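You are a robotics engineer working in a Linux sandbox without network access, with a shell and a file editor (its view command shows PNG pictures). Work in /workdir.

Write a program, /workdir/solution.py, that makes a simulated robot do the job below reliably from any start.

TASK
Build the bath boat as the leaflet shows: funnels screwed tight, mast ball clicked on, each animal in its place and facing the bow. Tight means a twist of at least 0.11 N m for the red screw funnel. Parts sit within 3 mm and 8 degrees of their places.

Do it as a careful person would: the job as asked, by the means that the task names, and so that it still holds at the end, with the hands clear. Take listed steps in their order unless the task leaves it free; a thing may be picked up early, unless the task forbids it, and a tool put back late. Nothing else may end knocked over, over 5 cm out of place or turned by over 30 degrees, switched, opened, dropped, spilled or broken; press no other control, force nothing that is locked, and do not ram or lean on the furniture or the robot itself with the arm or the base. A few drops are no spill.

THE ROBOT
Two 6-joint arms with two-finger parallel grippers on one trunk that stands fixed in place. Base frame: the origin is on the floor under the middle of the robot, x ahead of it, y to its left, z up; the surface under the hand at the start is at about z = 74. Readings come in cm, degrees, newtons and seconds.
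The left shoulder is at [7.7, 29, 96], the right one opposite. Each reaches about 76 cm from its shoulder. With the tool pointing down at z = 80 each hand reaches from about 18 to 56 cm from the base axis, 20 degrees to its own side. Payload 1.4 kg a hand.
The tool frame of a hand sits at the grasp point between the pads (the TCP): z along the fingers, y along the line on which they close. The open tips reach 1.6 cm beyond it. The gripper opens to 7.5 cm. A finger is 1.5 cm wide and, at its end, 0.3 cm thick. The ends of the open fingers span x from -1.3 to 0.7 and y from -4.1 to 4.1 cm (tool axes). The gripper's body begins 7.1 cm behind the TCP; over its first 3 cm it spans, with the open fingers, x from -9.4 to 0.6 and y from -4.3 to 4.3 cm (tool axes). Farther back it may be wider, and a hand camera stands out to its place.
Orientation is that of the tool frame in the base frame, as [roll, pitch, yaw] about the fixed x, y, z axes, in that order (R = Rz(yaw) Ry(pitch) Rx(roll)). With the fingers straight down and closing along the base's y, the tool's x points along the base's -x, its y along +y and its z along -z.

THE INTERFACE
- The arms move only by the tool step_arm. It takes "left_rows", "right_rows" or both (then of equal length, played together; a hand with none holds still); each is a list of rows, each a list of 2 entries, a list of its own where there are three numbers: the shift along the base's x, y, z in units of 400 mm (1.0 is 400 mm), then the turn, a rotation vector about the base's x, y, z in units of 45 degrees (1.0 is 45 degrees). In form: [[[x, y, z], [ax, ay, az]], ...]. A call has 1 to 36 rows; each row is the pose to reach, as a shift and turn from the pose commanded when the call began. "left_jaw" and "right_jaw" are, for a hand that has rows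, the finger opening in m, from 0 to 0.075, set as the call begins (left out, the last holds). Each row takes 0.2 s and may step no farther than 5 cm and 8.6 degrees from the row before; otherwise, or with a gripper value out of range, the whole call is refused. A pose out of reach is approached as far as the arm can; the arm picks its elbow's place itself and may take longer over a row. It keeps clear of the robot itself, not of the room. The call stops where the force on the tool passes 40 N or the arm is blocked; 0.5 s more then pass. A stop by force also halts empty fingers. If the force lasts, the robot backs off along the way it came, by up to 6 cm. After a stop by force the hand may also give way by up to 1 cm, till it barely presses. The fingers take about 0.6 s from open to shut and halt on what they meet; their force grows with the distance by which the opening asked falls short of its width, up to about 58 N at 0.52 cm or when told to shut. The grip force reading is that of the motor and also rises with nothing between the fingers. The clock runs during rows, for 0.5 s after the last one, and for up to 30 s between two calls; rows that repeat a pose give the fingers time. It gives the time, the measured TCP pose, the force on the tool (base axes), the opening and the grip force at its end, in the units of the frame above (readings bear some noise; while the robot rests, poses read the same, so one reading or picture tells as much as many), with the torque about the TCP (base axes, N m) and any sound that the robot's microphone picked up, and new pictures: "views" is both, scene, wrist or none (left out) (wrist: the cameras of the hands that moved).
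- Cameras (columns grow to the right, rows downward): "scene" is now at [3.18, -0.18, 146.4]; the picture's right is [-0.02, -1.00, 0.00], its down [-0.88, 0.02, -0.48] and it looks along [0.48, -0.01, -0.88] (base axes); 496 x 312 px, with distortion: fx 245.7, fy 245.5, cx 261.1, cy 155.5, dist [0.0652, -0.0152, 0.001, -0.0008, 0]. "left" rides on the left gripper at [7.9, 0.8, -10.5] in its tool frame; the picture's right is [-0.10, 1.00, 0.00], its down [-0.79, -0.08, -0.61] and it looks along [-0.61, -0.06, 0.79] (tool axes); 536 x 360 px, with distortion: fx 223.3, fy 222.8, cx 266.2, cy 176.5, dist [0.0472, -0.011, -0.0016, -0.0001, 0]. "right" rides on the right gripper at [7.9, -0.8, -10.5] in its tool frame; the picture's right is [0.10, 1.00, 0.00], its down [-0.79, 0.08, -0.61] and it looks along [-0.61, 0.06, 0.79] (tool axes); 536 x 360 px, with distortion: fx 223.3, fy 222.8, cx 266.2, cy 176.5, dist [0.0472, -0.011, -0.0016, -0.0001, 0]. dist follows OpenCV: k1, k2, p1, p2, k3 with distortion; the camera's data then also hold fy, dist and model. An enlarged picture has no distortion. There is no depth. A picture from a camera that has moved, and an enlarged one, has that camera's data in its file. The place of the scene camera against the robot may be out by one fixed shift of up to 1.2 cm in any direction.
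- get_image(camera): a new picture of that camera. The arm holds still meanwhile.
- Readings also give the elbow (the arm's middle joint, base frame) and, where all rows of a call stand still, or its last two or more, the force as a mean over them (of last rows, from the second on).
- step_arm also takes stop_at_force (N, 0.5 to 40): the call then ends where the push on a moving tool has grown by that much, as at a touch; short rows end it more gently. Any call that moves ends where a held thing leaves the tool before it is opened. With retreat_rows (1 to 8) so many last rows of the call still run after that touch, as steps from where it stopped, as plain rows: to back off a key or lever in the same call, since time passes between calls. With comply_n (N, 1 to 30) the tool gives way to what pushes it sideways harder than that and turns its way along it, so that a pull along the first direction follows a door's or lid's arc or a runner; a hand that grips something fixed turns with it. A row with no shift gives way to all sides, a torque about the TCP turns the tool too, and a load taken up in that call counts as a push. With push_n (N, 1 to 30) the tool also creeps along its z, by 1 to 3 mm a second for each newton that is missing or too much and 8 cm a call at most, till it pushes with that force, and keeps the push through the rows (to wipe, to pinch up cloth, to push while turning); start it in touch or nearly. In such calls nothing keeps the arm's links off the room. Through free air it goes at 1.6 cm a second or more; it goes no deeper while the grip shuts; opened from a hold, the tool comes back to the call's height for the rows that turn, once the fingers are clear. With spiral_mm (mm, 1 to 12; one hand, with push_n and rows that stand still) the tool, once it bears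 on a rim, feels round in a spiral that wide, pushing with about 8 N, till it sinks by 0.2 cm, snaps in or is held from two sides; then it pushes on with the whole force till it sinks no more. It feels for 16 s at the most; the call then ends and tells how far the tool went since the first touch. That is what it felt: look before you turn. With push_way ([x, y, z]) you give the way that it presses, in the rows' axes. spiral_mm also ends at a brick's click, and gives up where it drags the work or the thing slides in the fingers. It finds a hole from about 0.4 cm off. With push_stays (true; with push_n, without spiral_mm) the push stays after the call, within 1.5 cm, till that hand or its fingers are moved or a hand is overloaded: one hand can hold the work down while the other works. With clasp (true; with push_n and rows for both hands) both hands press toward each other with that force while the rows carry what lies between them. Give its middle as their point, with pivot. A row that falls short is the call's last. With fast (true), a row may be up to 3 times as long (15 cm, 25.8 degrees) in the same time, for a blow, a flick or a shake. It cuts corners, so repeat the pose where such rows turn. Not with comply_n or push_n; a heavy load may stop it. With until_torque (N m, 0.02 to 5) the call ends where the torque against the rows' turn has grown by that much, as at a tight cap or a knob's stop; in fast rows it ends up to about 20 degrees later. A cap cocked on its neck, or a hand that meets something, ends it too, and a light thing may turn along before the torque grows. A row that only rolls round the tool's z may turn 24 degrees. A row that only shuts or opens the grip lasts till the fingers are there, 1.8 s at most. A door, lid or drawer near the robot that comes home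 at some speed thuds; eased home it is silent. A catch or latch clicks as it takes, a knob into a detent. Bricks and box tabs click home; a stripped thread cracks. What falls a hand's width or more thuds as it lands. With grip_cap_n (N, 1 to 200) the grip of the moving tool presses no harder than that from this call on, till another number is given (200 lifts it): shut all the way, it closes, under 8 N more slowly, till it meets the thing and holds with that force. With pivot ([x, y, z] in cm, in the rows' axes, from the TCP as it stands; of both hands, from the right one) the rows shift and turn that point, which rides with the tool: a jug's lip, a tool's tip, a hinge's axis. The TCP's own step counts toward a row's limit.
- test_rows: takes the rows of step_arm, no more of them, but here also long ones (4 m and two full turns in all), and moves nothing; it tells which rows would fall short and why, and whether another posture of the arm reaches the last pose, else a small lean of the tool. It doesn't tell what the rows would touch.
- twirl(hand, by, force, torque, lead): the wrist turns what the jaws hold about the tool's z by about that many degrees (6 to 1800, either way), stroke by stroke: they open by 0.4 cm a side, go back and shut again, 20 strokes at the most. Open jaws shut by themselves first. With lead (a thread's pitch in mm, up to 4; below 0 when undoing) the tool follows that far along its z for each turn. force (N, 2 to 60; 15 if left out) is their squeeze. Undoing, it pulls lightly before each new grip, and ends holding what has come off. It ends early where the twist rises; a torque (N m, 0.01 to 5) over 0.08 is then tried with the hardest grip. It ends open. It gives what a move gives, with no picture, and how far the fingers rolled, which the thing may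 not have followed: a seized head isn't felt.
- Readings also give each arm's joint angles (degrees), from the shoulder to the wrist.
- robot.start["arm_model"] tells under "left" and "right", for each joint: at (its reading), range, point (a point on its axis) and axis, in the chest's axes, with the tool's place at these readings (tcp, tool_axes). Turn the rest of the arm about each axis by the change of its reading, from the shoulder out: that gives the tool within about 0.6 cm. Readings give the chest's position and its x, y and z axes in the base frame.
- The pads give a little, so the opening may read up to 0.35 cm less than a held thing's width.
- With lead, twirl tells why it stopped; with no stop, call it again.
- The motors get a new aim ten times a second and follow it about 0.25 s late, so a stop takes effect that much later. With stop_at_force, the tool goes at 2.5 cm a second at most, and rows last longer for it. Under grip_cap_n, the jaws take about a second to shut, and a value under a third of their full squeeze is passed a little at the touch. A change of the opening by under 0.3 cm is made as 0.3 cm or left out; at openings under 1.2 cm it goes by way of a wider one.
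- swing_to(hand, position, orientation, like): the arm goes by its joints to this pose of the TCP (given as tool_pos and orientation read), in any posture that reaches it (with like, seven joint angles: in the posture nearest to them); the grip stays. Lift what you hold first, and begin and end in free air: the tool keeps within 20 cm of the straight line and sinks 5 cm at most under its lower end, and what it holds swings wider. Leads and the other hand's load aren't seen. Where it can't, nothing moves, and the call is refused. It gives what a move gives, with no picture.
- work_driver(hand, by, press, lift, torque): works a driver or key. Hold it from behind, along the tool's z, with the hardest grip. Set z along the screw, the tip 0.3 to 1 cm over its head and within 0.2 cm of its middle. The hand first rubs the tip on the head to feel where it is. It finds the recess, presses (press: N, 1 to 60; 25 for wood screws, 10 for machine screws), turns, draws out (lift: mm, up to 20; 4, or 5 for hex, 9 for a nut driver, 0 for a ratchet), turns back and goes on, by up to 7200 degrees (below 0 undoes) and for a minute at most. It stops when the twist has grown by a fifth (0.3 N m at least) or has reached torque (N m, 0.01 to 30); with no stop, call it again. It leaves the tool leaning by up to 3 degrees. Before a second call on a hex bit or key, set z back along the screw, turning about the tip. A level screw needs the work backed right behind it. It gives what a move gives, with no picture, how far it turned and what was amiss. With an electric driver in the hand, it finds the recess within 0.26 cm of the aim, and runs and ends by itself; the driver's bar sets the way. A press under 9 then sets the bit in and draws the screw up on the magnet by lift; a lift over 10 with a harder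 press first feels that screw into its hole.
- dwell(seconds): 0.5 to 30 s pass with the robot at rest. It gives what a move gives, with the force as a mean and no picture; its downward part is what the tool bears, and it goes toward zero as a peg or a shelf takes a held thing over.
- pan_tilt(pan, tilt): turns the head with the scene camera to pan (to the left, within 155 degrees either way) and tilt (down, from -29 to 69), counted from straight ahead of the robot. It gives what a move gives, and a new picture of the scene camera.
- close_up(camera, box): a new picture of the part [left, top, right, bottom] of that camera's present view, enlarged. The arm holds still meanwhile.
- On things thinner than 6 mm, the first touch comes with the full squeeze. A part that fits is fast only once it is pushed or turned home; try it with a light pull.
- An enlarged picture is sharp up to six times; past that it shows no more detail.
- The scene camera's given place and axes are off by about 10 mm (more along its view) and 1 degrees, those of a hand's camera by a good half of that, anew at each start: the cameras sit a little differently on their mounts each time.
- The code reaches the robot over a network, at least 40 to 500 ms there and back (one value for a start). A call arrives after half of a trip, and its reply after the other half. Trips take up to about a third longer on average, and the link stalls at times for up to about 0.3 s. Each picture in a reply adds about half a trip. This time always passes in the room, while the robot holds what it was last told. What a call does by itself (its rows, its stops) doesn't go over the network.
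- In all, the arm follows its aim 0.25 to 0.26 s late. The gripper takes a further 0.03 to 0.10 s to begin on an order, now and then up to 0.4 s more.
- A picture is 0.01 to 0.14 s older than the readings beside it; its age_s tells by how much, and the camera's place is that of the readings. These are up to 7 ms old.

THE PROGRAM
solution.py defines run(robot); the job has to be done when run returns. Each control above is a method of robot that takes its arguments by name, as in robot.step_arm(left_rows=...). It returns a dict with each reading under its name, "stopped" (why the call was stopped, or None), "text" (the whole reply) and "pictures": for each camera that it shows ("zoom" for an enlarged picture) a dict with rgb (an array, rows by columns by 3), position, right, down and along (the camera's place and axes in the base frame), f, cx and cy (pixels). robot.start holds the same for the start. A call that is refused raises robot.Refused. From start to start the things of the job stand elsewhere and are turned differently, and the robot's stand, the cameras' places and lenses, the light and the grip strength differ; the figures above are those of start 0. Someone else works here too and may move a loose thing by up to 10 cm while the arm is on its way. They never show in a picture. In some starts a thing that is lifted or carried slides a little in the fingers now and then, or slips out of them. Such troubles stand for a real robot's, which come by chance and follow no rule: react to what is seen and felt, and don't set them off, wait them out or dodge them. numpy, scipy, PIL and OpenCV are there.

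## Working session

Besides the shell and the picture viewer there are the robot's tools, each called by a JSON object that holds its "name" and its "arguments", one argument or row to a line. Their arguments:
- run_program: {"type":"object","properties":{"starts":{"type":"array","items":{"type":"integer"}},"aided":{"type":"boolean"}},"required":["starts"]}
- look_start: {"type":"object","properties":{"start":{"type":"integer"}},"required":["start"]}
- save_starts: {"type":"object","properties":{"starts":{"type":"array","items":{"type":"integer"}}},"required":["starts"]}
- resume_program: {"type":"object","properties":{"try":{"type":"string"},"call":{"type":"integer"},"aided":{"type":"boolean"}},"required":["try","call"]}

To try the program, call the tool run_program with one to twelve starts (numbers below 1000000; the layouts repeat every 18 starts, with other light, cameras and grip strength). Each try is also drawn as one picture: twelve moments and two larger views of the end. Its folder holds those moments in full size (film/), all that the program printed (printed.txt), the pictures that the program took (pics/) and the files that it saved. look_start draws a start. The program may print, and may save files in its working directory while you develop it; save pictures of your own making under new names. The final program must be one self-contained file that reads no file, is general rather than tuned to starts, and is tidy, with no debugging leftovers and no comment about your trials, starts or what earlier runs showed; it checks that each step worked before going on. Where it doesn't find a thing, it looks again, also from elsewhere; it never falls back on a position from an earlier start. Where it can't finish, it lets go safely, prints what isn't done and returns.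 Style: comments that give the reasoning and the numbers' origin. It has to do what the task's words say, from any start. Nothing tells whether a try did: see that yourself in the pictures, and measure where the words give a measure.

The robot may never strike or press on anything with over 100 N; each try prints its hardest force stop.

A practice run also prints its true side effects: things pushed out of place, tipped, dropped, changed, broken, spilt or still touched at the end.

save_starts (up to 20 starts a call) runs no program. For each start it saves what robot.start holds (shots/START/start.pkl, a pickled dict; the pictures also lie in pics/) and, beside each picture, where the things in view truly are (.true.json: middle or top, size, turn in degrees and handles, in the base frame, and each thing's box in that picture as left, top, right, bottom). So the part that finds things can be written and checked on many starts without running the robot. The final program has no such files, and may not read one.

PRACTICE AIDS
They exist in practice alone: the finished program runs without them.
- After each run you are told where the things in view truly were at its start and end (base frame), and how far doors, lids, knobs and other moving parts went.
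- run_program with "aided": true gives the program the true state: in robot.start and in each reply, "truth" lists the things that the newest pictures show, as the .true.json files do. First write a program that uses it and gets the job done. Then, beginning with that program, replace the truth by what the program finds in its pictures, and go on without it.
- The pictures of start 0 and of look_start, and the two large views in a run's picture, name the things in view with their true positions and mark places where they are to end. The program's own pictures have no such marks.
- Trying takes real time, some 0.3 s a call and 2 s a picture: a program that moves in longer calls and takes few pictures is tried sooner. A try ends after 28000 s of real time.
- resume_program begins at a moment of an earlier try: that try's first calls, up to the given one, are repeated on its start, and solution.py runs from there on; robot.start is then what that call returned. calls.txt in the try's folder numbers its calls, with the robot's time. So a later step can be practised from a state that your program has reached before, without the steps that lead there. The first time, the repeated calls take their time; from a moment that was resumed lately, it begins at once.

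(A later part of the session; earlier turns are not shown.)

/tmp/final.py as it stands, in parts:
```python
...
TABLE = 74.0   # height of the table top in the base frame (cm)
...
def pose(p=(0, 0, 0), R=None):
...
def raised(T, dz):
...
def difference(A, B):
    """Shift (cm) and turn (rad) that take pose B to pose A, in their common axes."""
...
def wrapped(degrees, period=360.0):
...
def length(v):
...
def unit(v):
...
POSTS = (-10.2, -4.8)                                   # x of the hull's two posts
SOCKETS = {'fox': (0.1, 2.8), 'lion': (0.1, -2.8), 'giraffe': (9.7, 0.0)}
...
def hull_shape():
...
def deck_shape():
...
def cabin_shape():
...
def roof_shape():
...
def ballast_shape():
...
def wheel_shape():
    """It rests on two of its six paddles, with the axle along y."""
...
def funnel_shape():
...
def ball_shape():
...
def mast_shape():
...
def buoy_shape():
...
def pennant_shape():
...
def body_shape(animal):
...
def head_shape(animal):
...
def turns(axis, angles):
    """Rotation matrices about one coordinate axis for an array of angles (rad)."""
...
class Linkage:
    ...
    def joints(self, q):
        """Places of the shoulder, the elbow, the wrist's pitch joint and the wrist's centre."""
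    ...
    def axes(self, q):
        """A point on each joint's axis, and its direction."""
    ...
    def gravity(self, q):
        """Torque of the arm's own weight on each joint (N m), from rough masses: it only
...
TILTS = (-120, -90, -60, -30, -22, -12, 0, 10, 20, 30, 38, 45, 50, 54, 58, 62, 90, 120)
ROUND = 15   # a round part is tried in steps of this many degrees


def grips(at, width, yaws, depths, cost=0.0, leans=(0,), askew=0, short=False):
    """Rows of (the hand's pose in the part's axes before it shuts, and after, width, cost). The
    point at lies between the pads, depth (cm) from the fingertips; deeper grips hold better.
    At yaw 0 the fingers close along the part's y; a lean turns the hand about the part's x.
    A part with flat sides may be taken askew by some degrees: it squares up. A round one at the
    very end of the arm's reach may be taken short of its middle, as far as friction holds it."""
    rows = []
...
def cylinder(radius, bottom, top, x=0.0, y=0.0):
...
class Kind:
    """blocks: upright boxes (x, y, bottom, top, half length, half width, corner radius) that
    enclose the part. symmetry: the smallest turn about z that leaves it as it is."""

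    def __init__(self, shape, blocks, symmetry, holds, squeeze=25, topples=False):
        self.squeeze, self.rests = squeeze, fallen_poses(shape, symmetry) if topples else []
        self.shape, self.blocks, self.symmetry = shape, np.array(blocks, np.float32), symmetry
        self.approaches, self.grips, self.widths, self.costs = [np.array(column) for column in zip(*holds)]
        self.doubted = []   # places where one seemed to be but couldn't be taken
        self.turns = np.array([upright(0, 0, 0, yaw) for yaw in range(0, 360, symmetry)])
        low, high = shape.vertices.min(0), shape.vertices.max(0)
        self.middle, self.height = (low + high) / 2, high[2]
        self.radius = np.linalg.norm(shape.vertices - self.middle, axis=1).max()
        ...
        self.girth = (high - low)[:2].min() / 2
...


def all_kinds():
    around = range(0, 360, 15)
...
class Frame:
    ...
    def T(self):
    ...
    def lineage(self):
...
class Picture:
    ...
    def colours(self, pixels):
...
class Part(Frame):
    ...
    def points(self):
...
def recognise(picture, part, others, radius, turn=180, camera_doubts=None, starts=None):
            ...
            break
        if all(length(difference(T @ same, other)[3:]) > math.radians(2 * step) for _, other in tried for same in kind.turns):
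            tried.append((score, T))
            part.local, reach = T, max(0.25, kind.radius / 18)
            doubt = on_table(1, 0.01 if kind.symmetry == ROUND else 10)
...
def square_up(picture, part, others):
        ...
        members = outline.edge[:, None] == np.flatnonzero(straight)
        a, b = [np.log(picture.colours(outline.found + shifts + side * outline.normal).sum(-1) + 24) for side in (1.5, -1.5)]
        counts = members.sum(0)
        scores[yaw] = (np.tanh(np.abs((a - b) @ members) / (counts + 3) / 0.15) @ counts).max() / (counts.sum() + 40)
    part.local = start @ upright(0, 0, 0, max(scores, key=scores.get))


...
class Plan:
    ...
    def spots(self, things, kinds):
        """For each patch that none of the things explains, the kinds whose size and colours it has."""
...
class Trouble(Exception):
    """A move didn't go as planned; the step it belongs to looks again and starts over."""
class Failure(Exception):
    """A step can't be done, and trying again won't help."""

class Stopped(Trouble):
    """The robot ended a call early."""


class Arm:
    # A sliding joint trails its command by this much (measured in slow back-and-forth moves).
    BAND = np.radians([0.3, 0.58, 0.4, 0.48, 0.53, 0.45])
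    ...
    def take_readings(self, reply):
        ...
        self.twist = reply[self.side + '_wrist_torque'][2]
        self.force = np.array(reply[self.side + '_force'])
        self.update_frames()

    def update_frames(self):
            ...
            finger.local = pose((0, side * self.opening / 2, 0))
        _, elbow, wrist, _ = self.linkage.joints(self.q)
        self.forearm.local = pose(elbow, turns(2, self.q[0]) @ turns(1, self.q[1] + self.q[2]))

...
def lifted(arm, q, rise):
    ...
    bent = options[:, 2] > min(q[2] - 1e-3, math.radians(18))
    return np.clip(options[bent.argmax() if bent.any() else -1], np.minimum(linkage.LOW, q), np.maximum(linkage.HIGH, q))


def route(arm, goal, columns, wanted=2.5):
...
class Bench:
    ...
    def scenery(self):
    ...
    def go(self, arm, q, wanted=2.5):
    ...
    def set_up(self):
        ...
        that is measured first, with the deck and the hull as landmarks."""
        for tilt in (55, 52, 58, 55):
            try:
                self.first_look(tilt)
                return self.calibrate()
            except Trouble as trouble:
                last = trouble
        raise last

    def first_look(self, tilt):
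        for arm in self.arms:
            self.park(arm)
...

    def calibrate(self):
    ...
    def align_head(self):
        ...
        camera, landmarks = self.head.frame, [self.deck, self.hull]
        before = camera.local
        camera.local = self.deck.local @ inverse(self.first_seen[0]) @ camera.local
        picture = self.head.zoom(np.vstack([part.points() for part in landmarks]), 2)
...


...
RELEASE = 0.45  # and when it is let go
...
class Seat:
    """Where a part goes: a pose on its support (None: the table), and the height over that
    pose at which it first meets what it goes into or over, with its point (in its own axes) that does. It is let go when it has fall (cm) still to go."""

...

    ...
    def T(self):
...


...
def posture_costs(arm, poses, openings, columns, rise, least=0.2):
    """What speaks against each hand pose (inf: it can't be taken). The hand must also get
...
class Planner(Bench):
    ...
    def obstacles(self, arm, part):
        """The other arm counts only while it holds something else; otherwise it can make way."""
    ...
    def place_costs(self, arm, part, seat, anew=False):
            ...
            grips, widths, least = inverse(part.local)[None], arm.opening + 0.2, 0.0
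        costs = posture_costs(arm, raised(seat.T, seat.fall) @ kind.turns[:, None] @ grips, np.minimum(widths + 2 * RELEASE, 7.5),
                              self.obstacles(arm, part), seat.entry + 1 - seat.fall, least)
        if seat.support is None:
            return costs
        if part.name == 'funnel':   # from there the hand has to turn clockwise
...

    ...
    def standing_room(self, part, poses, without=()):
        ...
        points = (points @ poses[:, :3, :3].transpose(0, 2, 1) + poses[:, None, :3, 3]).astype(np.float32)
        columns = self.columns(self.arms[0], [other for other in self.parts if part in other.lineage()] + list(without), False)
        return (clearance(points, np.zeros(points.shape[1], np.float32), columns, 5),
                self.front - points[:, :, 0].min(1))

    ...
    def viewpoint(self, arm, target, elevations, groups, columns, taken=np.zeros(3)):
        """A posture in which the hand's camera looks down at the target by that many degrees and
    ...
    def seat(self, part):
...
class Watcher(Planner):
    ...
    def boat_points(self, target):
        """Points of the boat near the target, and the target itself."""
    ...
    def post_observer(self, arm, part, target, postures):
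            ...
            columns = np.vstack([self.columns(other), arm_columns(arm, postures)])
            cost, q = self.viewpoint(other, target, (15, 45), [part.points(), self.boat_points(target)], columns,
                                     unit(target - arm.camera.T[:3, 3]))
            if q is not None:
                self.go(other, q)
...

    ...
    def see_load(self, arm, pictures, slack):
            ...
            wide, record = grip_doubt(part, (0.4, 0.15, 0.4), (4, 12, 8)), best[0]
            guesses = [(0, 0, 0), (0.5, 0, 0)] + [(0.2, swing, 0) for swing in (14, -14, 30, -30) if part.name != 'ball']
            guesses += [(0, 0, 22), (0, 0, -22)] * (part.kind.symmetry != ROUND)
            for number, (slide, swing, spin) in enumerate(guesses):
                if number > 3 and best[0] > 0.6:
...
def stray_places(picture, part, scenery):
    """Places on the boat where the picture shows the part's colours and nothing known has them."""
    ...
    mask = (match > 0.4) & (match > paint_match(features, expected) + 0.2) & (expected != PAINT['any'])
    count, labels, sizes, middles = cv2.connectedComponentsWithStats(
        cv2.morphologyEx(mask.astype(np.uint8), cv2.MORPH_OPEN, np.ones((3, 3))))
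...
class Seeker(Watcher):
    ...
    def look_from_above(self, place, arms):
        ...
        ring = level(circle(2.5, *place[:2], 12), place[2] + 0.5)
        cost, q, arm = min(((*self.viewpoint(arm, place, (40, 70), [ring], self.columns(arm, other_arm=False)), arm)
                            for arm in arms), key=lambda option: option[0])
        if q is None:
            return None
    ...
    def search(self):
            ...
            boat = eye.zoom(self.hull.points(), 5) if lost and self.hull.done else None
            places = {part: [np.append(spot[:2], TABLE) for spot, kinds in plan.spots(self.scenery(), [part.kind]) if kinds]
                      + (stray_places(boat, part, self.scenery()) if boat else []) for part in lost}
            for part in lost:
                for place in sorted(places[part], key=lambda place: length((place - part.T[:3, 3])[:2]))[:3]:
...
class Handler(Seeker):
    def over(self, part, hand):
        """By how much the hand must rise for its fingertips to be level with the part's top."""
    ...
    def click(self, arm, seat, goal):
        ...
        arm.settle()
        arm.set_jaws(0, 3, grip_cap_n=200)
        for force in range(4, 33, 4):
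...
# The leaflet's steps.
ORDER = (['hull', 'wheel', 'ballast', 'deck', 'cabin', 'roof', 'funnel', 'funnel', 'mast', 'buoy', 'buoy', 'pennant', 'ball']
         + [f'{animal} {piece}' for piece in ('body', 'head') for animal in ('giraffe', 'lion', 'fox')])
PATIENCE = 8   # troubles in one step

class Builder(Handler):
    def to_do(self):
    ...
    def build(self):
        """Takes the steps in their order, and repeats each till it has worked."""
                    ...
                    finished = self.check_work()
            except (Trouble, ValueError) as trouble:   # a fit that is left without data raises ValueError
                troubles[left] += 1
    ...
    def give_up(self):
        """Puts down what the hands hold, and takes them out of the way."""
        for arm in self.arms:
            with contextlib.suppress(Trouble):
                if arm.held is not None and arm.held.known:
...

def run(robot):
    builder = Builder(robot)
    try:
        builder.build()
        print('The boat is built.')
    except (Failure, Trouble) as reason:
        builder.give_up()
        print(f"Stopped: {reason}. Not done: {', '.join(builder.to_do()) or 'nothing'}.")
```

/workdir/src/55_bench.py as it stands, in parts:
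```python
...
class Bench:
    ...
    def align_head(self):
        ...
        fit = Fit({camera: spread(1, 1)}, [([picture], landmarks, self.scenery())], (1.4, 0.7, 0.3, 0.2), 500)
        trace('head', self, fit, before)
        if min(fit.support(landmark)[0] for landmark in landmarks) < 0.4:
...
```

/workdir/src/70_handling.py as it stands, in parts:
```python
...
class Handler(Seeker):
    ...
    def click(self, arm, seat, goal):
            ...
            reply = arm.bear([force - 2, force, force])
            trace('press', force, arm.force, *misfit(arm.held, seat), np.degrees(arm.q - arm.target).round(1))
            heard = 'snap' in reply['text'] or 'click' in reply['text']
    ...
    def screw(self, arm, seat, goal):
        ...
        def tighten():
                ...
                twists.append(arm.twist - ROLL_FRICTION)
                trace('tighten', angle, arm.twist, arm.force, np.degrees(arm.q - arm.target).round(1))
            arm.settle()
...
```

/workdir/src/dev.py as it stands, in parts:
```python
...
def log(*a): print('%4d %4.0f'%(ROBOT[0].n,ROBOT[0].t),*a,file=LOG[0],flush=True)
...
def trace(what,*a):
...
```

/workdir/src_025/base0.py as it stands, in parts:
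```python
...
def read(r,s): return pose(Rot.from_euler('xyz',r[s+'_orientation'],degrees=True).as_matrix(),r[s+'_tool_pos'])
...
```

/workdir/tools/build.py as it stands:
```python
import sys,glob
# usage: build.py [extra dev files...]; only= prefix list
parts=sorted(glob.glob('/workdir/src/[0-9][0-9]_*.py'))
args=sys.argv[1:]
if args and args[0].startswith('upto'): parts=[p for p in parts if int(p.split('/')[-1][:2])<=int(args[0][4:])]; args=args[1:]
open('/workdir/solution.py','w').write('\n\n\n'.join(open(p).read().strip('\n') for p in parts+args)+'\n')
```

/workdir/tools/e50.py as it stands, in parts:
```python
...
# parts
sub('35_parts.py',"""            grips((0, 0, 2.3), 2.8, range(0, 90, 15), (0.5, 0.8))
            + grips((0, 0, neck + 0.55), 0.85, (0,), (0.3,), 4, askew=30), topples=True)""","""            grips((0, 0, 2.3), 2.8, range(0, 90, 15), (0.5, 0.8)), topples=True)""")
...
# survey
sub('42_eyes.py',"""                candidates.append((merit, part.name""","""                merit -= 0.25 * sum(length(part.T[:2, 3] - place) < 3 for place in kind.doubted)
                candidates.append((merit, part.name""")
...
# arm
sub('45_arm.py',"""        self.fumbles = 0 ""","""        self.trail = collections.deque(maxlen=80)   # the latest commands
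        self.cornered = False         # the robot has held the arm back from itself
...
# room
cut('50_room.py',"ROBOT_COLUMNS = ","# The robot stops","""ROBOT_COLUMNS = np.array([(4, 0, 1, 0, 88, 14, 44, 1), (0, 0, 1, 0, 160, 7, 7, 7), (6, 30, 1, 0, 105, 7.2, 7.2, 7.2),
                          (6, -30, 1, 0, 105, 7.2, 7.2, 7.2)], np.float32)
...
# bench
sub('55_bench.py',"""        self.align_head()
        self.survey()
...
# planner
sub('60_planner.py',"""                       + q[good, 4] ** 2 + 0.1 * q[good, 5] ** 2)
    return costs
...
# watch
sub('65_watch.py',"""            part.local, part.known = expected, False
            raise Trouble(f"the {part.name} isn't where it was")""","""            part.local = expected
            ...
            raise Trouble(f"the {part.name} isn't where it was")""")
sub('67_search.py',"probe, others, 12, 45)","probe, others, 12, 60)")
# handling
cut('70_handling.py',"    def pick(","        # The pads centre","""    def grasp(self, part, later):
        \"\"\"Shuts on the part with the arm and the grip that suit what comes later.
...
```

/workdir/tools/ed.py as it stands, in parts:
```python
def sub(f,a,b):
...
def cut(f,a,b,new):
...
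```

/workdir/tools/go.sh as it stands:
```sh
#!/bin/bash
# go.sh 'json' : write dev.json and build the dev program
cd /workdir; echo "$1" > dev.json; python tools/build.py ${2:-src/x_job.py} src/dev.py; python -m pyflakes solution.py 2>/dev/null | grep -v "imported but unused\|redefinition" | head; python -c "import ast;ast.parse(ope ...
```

```bash
cd /workdir/tools && python - <<'E'
from ed import *
# header
s=open('/workdir/src/10_geom.py').read()
open('/workdir/src/10_geom.py','w').write('''"""Builds the bath boat as its leaflet shows.

The parts fit each other to a millimetre, while the hands are read centimetres wrong and move
in jerks. So nothing is done by the readings alone:

- Every part has a mesh, whose edges are fitted to the pictures to tell where it is.
- The deck and the hull first serve as landmarks to calibrate both arms and all three cameras.
- For each part a planner picks the arm and the grip that suit both its place on the table
  and its seat. If none does, the part is put down on the way and taken anew.
- One hand brings the part while the other's camera watches from the side. The part is measured
  against its seat before it goes in, when it has entered, and after it has been let go.
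- Whatever doesn't turn out as expected raises Trouble. The hands then back off, what is lost
  is looked for, and the step is taken again.

Lengths are in cm, in the robot's base frame.
"""

'''+s)

cut('35_parts.py','def all_kinds():',None,'''def hull_kind():
    """Taken by one of its posts, or by its bow if those are too far away."""
    blocks = [(-3, 0, 0, 0.4, 11, 5, 0), (-13.8, 0, 0, 4.5, 0.25, 6, 0), (10.3, 0, 0, 4.5, 3.5, 3.9, 3.2)]
    blocks += [cylinder(0.5, 0, 12.3, x) for x in POSTS]
    for side in (1, -1):
        blocks += [(-5.5, 5.5 * side, 0, 4.5, 8.5, 0.55, 0), (5.2, 5 * side, 0, 4.5, 2.4, 0.8, 0),
                   (-16.25, 3.3 * side, 1.6, 4.5, 2.25, 0.6, 0)]
    holds = (grips((POSTS[1], 0, 9), 1.0, ALL_YAWS, (1.8,))
             + grips((POSTS[0], 0, 9), 1.0, (75, 90, 105, 255, 270, 285), (1.8,), cost=3)
             + grips((12.3, 0, 3.9), 3.2, (0, 180), (0.6,), cost=8))
    return Kind(hull_shape(), blocks, 360, holds, FULL_SQUEEZE)


def deck_kind():
    """Too wide for the gripper, so it is taken by either rail, abreast of its centre of gravity."""
    blocks = [(-5.5, 0, 0, 1.46, 8.5, 6, 0), (4, 0, 0, 1.46, 8, 5.7, 4.5), (11, 0, 0, 1.46, 3, 2.6, 2.4)]
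    holds = []
    for y in (5.6, -5.6):
        blocks.append((-5.5, y, 1.46, 2.8, 8, 0.23, 0))
        holds += grips((-1.8, y, 2.25), 0.45, (0, 180), (0.6,))
    return Kind(deck_shape(), blocks, 360, holds, FULL_SQUEEZE)


def body_kind(animal):
    neck = 6.0 if animal == 'giraffe' else 3.8
    blocks = [cylinder(1.4, 0, 3.2), cylinder(0.9, 0, neck), cylinder(0.5, 0, neck + 1)]
    holds = grips((0, 0, 2.3), 2.8, range(0, 90, 15), (0.5, 0.8), short=True)
    return Kind(body_shape(animal), blocks, 90, holds, topples=True)


def head_kind(animal):
    """The fingers keep off the muzzle if they can; the lion is held by the rim of its mane."""
    blocks = [cylinder(1.4, 0, 2.6), (1.6, 0, 0.3, 1.7, 0.8, 0.55, 0), (-0.2, 0, 2, 3.5, 0.5, 1.1, 0)]
    if animal == 'lion':
        holds = grips((-0.3, 0, 1.7), 3.45, crosswise(15), (0.9, 1.3), leans=(-24, -12, 0, 12, 24))
    else:
        holds = grips((0, 0, 1.3), 2.8, crosswise(45), (0.6, 0.9), short=True)
    holds += grips((0.3, 0, 1.3), 3.7, ALL_YAWS, (0.6,), cost=6)
    return Kind(head_shape(animal), blocks, 360, holds, topples=True)


def all_kinds():
    kinds = {
        'hull': hull_kind(),
        'deck': deck_kind(),
        'wheel': Kind(
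            wheel_shape(),
            [(0, 0, 0, 4.2, 1.3, 2.5, 0), (0, 0, 1.9, 2.3, 2.4, 2.5, 0), (0, 0, 1.7, 2.5, 0.4, 4.3, 0)], 180,
            grips((0, 0, 3.7), 5, (0,), (0.7,), askew=20) + grips((0, 0, 2.1), 4.8, (90,), (0.6,), cost=3)),
        'ballast': Kind(
            ballast_shape(), [(0, 0, 0, 1.6, 2.5, 1.1, 0)], 180,
            grips((0, 0, 1.3), 2.2, (0,), (0.55,), askew=25) + grips((0, 0, 1.3), 5, (90,), (0.55,), cost=1),
            topples=True),
        'cabin': Kind(
            cabin_shape(), [(0, 0, 0, 4, 4.4, 2.6, 0.5)], 180,
            grips((0, 0, 2.6), 5.2, (0,), (0.8, 1.4), askew=22)),
        'roof': Kind(
            roof_shape(), [(0, 0, 0, 1, 4.8, 2.9, 0.8)], 180,
            grips((0, 0, 0.6), 5.8, (0,), (0.3, 0.45), askew=16)),
        'funnel': Kind(
            funnel_shape(), [cylinder(1.2, 0, 3.6)], ROUND,
            grips((0, 0, 2.2), 2.4, (0,), (0.8, 1.4), short=True), topples=True),
        'mast': Kind(
            mast_shape(), [cylinder(1.4, 0, 1.5), cylinder(0.5, 0, 8.4), cylinder(0.33, 0, 12.7)], ROUND,
            grips((0, 0, 7.4), 1.0, (0,), (1.2,)) + grips((0, 0, 4), 1.0, (0,), (0.6,), cost=2), topples=True),
        'buoy': Kind(
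            buoy_shape(), [cylinder(1.88, 0, 1.2)], ROUND,
            grips((0, 0, 0.6), 3.75, (0,), (0.3, 0.45), short=True)),
        'pennant': Kind(
            pennant_shape(), [cylinder(1.1, 0, 0.5), cylinder(0.75, 0, 3), (-2.2, 0, 1.2, 3, 1.6, 0.1, 0)], 360,
            grips((0, 0, 2.1), 1.5, crosswise(30), (0.7, 1.3)) + grips((0, 0, 2.1), 1.5, crosswise(30), (0.4,), cost=2),
            topples=True),
        'ball': Kind(
            ball_shape(), [cylinder(1.07, 0, 1.95)], ROUND,
            grips((0, 0, 0.9), 2.15, (0,), (0.45, 0.65)))}
    for animal in SOCKETS:
        kinds[animal + ' body'], kinds[animal + ' head'] = body_kind(animal), head_kind(animal)
    return kinds
''')
sub('35_parts.py','''ROUND = 15   # a round part is tried in steps of this many degrees
''','''ROUND = 15   # a round part is tried in steps of this many degrees
ALL_YAWS = range(0, 360, ROUND)
FULL_SQUEEZE = 200   # as grip_cap_n, this lifts the cap


def crosswise(within):
    """The yaws at which the fingers close across the part's x, give or take that many degrees."""
    return [yaw for yaw in ALL_YAWS if abs(wrapped(yaw, 180)) <= within]
''')
sub('35_parts.py','''    enclose the part. symmetry: the smallest turn about z that leaves it as it is."""''',
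'''    enclose the part. symmetry: the smallest turn about z that leaves it as it is. holds: its
    grips. squeeze: N, ample for a few grams. topples: it may come to lie on its side."""''')
sub('70_handling.py','grip_cap_n=200','grip_cap_n=FULL_SQUEEZE')

sub('42_eyes.py','''        if all(length(difference(T @ same, other)[3:]) > math.radians(2 * step) for _, other in tried for same in kind.turns):
''','''        if all(length(difference(T @ same, other)[3:]) > math.radians(2 * step)
               for _, other in tried for same in kind.turns):
''')
sub('42_eyes.py','''        a, b = [np.log(picture.colours(outline.found + shifts + side * outline.normal).sum(-1) + 24) for side in (1.5, -1.5)]
''','''        a, b = [np.log(picture.colours(outline.found + shifts + side * outline.normal).sum(-1) + 24)
                for side in (1.5, -1.5)]
''')
sub('50_room.py','''    return np.clip(options[bent.argmax() if bent.any() else -1], np.minimum(linkage.LOW, q), np.maximum(linkage.HIGH, q))
''','''    return np.clip(options[bent.argmax() if bent.any() else -1],
                   np.minimum(linkage.LOW, q), np.maximum(linkage.HIGH, q))
''')
sub('60_planner.py','''    """Where a part goes: a pose on its support (None: the table), and the height over that
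    pose at which it first meets what it goes into or over, with its point (in its own axes) that does. It is let go when it has fall (cm) still to go."""''',
'''    """Where a part goes: a pose on its support (None: the table). entry: the height over that
    pose at which it first meets what it goes into or over. point: where it does, in its own
    axes. fall: how far it has still to go when it is let go, if the fingers can't follow it."""''')
sub('60_planner.py','''        costs = posture_costs(arm, raised(seat.T, seat.fall) @ kind.turns[:, None] @ grips, np.minimum(widths + 2 * RELEASE, 7.5),
                              self.obstacles(arm, part), seat.entry + 1 - seat.fall, least)
''','''        costs = posture_costs(arm, raised(seat.T, seat.fall) @ kind.turns[:, None] @ grips,
                              np.minimum(widths + 2 * RELEASE, 7.5), self.obstacles(arm, part),
                              seat.entry + 1 - seat.fall, least)
''')
sub('60_planner.py','''        columns = self.columns(self.arms[0], [other for other in self.parts if part in other.lineage()] + list(without), False)
''','''        riders = [other for other in self.parts if part in other.lineage()]
        columns = self.columns(self.arms[0], riders + list(without), other_arm=False)
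''')
sub('65_watch.py','''            guesses = [(0, 0, 0), (0.5, 0, 0)] + [(0.2, swing, 0) for swing in (14, -14, 30, -30) if part.name != 'ball']
''','''            guesses = [(0, 0, 0), (0.5, 0, 0)]
            guesses += [(0.2, swing, 0) for swing in (14, -14, 30, -30)] * (part.name != 'ball')
''')
sub('67_search.py','''            places = {part: [np.append(spot[:2], TABLE) for spot, kinds in plan.spots(self.scenery(), [part.kind]) if kinds]
                      + (stray_places(boat, part, self.scenery()) if boat else []) for part in lost}
''','''            scenery = self.scenery()
            places = {part: [np.append(spot[:2], TABLE) for spot, kinds in plan.spots(scenery, [part.kind]) if kinds]
                      + (stray_places(boat, part, scenery) if boat else []) for part in lost}
''')
sub('67_search.py','count, labels, sizes, middles','count, _, sizes, middles')
sub('67_search.py','''        cost, q, arm = min(((*self.viewpoint(arm, place, (40, 70), [ring], self.columns(arm, other_arm=False)), arm)
                            for arm in arms), key=lambda option: option[0])
''','''        _, q, arm = min(((*self.viewpoint(arm, place, (40, 70), [ring], self.columns(arm, other_arm=False)), arm)
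                         for arm in arms), key=lambda option: option[0])
''')
sub('80_job.py','''ORDER = (['hull', 'wheel', 'ballast', 'deck', 'cabin', 'roof', 'funnel', 'funnel', 'mast', 'buoy', 'buoy', 'pennant', 'ball']
         + [f'{animal} {piece}' for piece in ('body', 'head') for animal in ('giraffe', 'lion', 'fox')])
''','''ORDER = ['hull', 'wheel', 'ballast', 'deck', 'cabin', 'roof', 'funnel', 'funnel', 'mast', 'buoy', 'buoy',
         'pennant', 'ball', 'giraffe body', 'lion body', 'fox body', 'giraffe head', 'lion head', 'fox head']
''')
sub('45_arm.py','''        _, elbow, wrist, _ = self.linkage.joints(self.q)
        self.forearm.local = pose(elbow, turns''','''        elbow = self.linkage.joints(self.q)[1]
        self.forearm.local = pose(elbow, turns''')
sub('45_arm.py',"        self.force = np.array(reply[self.side + '_force'])\n","")
sub('70_handling.py',"trace('press', force, arm.force, ","trace('press', force, ")
sub('70_handling.py',"arm.twist, arm.force, ","arm.twist, ")
sub('55_bench.py',"        before = camera.local\n","")
sub('55_bench.py',"trace('head', self, fit, before)","trace('head', self, fit, camera.local)")
sub('65_watch.py','''            cost, q = self.viewpoint(other, target, (15, 45), [part.points(), self.boat_points(target)], columns,
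                                     unit(target - arm.camera.T[:3, 3]))
            trace('observer', other, cost, q''','''            _, q = self.viewpoint(other, target, (15, 45), [part.points(), self.boat_points(target)], columns,
                                  unit(target - arm.camera.T[:3, 3]))
            trace('observer', other, _, q''')
# setbacks
sub('45_arm.py','''class Stopped(Trouble):
    """The robot ended a call early."""
''','''class Stopped(Trouble):
    """The robot ended a call early."""


SETBACKS = (Trouble, ValueError)   # a fit that is left without data raises ValueError
''')
sub('80_job.py',"except (Trouble, ValueError) as trouble:   # a fit that is left without data raises ValueError","except SETBACKS as trouble:")
sub('80_job.py',"contextlib.suppress(Trouble)","contextlib.suppress(*SETBACKS)")
cut('55_bench.py',"        for tilt in (55, 52, 58, 55):","    def first_look",'''        for tilt in (55, 52, 58, 55):
            try:
                self.first_look(tilt)
                return self.calibrate()
            except SETBACKS as trouble:
                trace('TROUBLE', trouble)
                reason = trouble
        raise Failure(reason)

''')
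open('/workdir/src/90_run.py','w').write('''def run(robot):
    builder = Builder(robot)
    try:
        builder.build()
        print('The boat is built.')
    except Failure as reason:
        builder.give_up()
        print(f"Stopped: {reason}. Not done: {', '.join(builder.to_do()) or 'the last check'}.")
''')
E
python final.py /tmp/final.py; python lint.py /tmp/final.py; python t35.py | head -20; cd ..; python tools/t15.py 0 7
```

```text
151581 bytes 2926 lines; long: 0
attrs never read []
consts []
deck [66.5 68.  66.  58.5 63.  65. ]
wheel [73.  73.  69.5 72.  69.5 73. ]
ballast [71.  71.  68.5 71.  68.5 71. ]
cabin [72.  70.5 67.  58.5 67.  70.5]
roof [71.  70.5 66.  56.  66.  70.5]
funnel [72.5]
mast [73.]
buoy [72.]
pennant [72.  71.5 68.5 62.  69.5 72. ]
ball [71.]
fox body [73. 73. 73.]
fox head [71.5 71.5 71.  71.  71.  71.5]
lion body [73. 73. 73.]
lion head [72.5 71.  70.5 71.  71.  71. ]
giraffe body [73. 73. 73.]
giraffe head [71.5 71.5 71.  71.  71.  71.5]
funnel [72.5]
0 site [34. -2.] -90; deck aside 0.6 0.5 [56. -9.] -75; lion body inf/3; lion head inf/4; fox head inf/6 tows h0 d0 d0 d3 d3 r11 trim ['0.4', '0.6'] 21s
7 site [34. -2.] -90; deck aside 0.2 0.1 [ 40. -42.] 150; buoy 25/8; pennant inf/9; lion body inf/4; giraffe head inf/4 tows h0 d0 d0 d0 d3 r11 trim ['0.4', '0.6'] 21s
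```

```bash
cd /workdir && tools/go.sh '{}' 2>&1 | tail -2; mkdir -p backup && cp -r src backup/src_before_032
```

```text
(no output)
```

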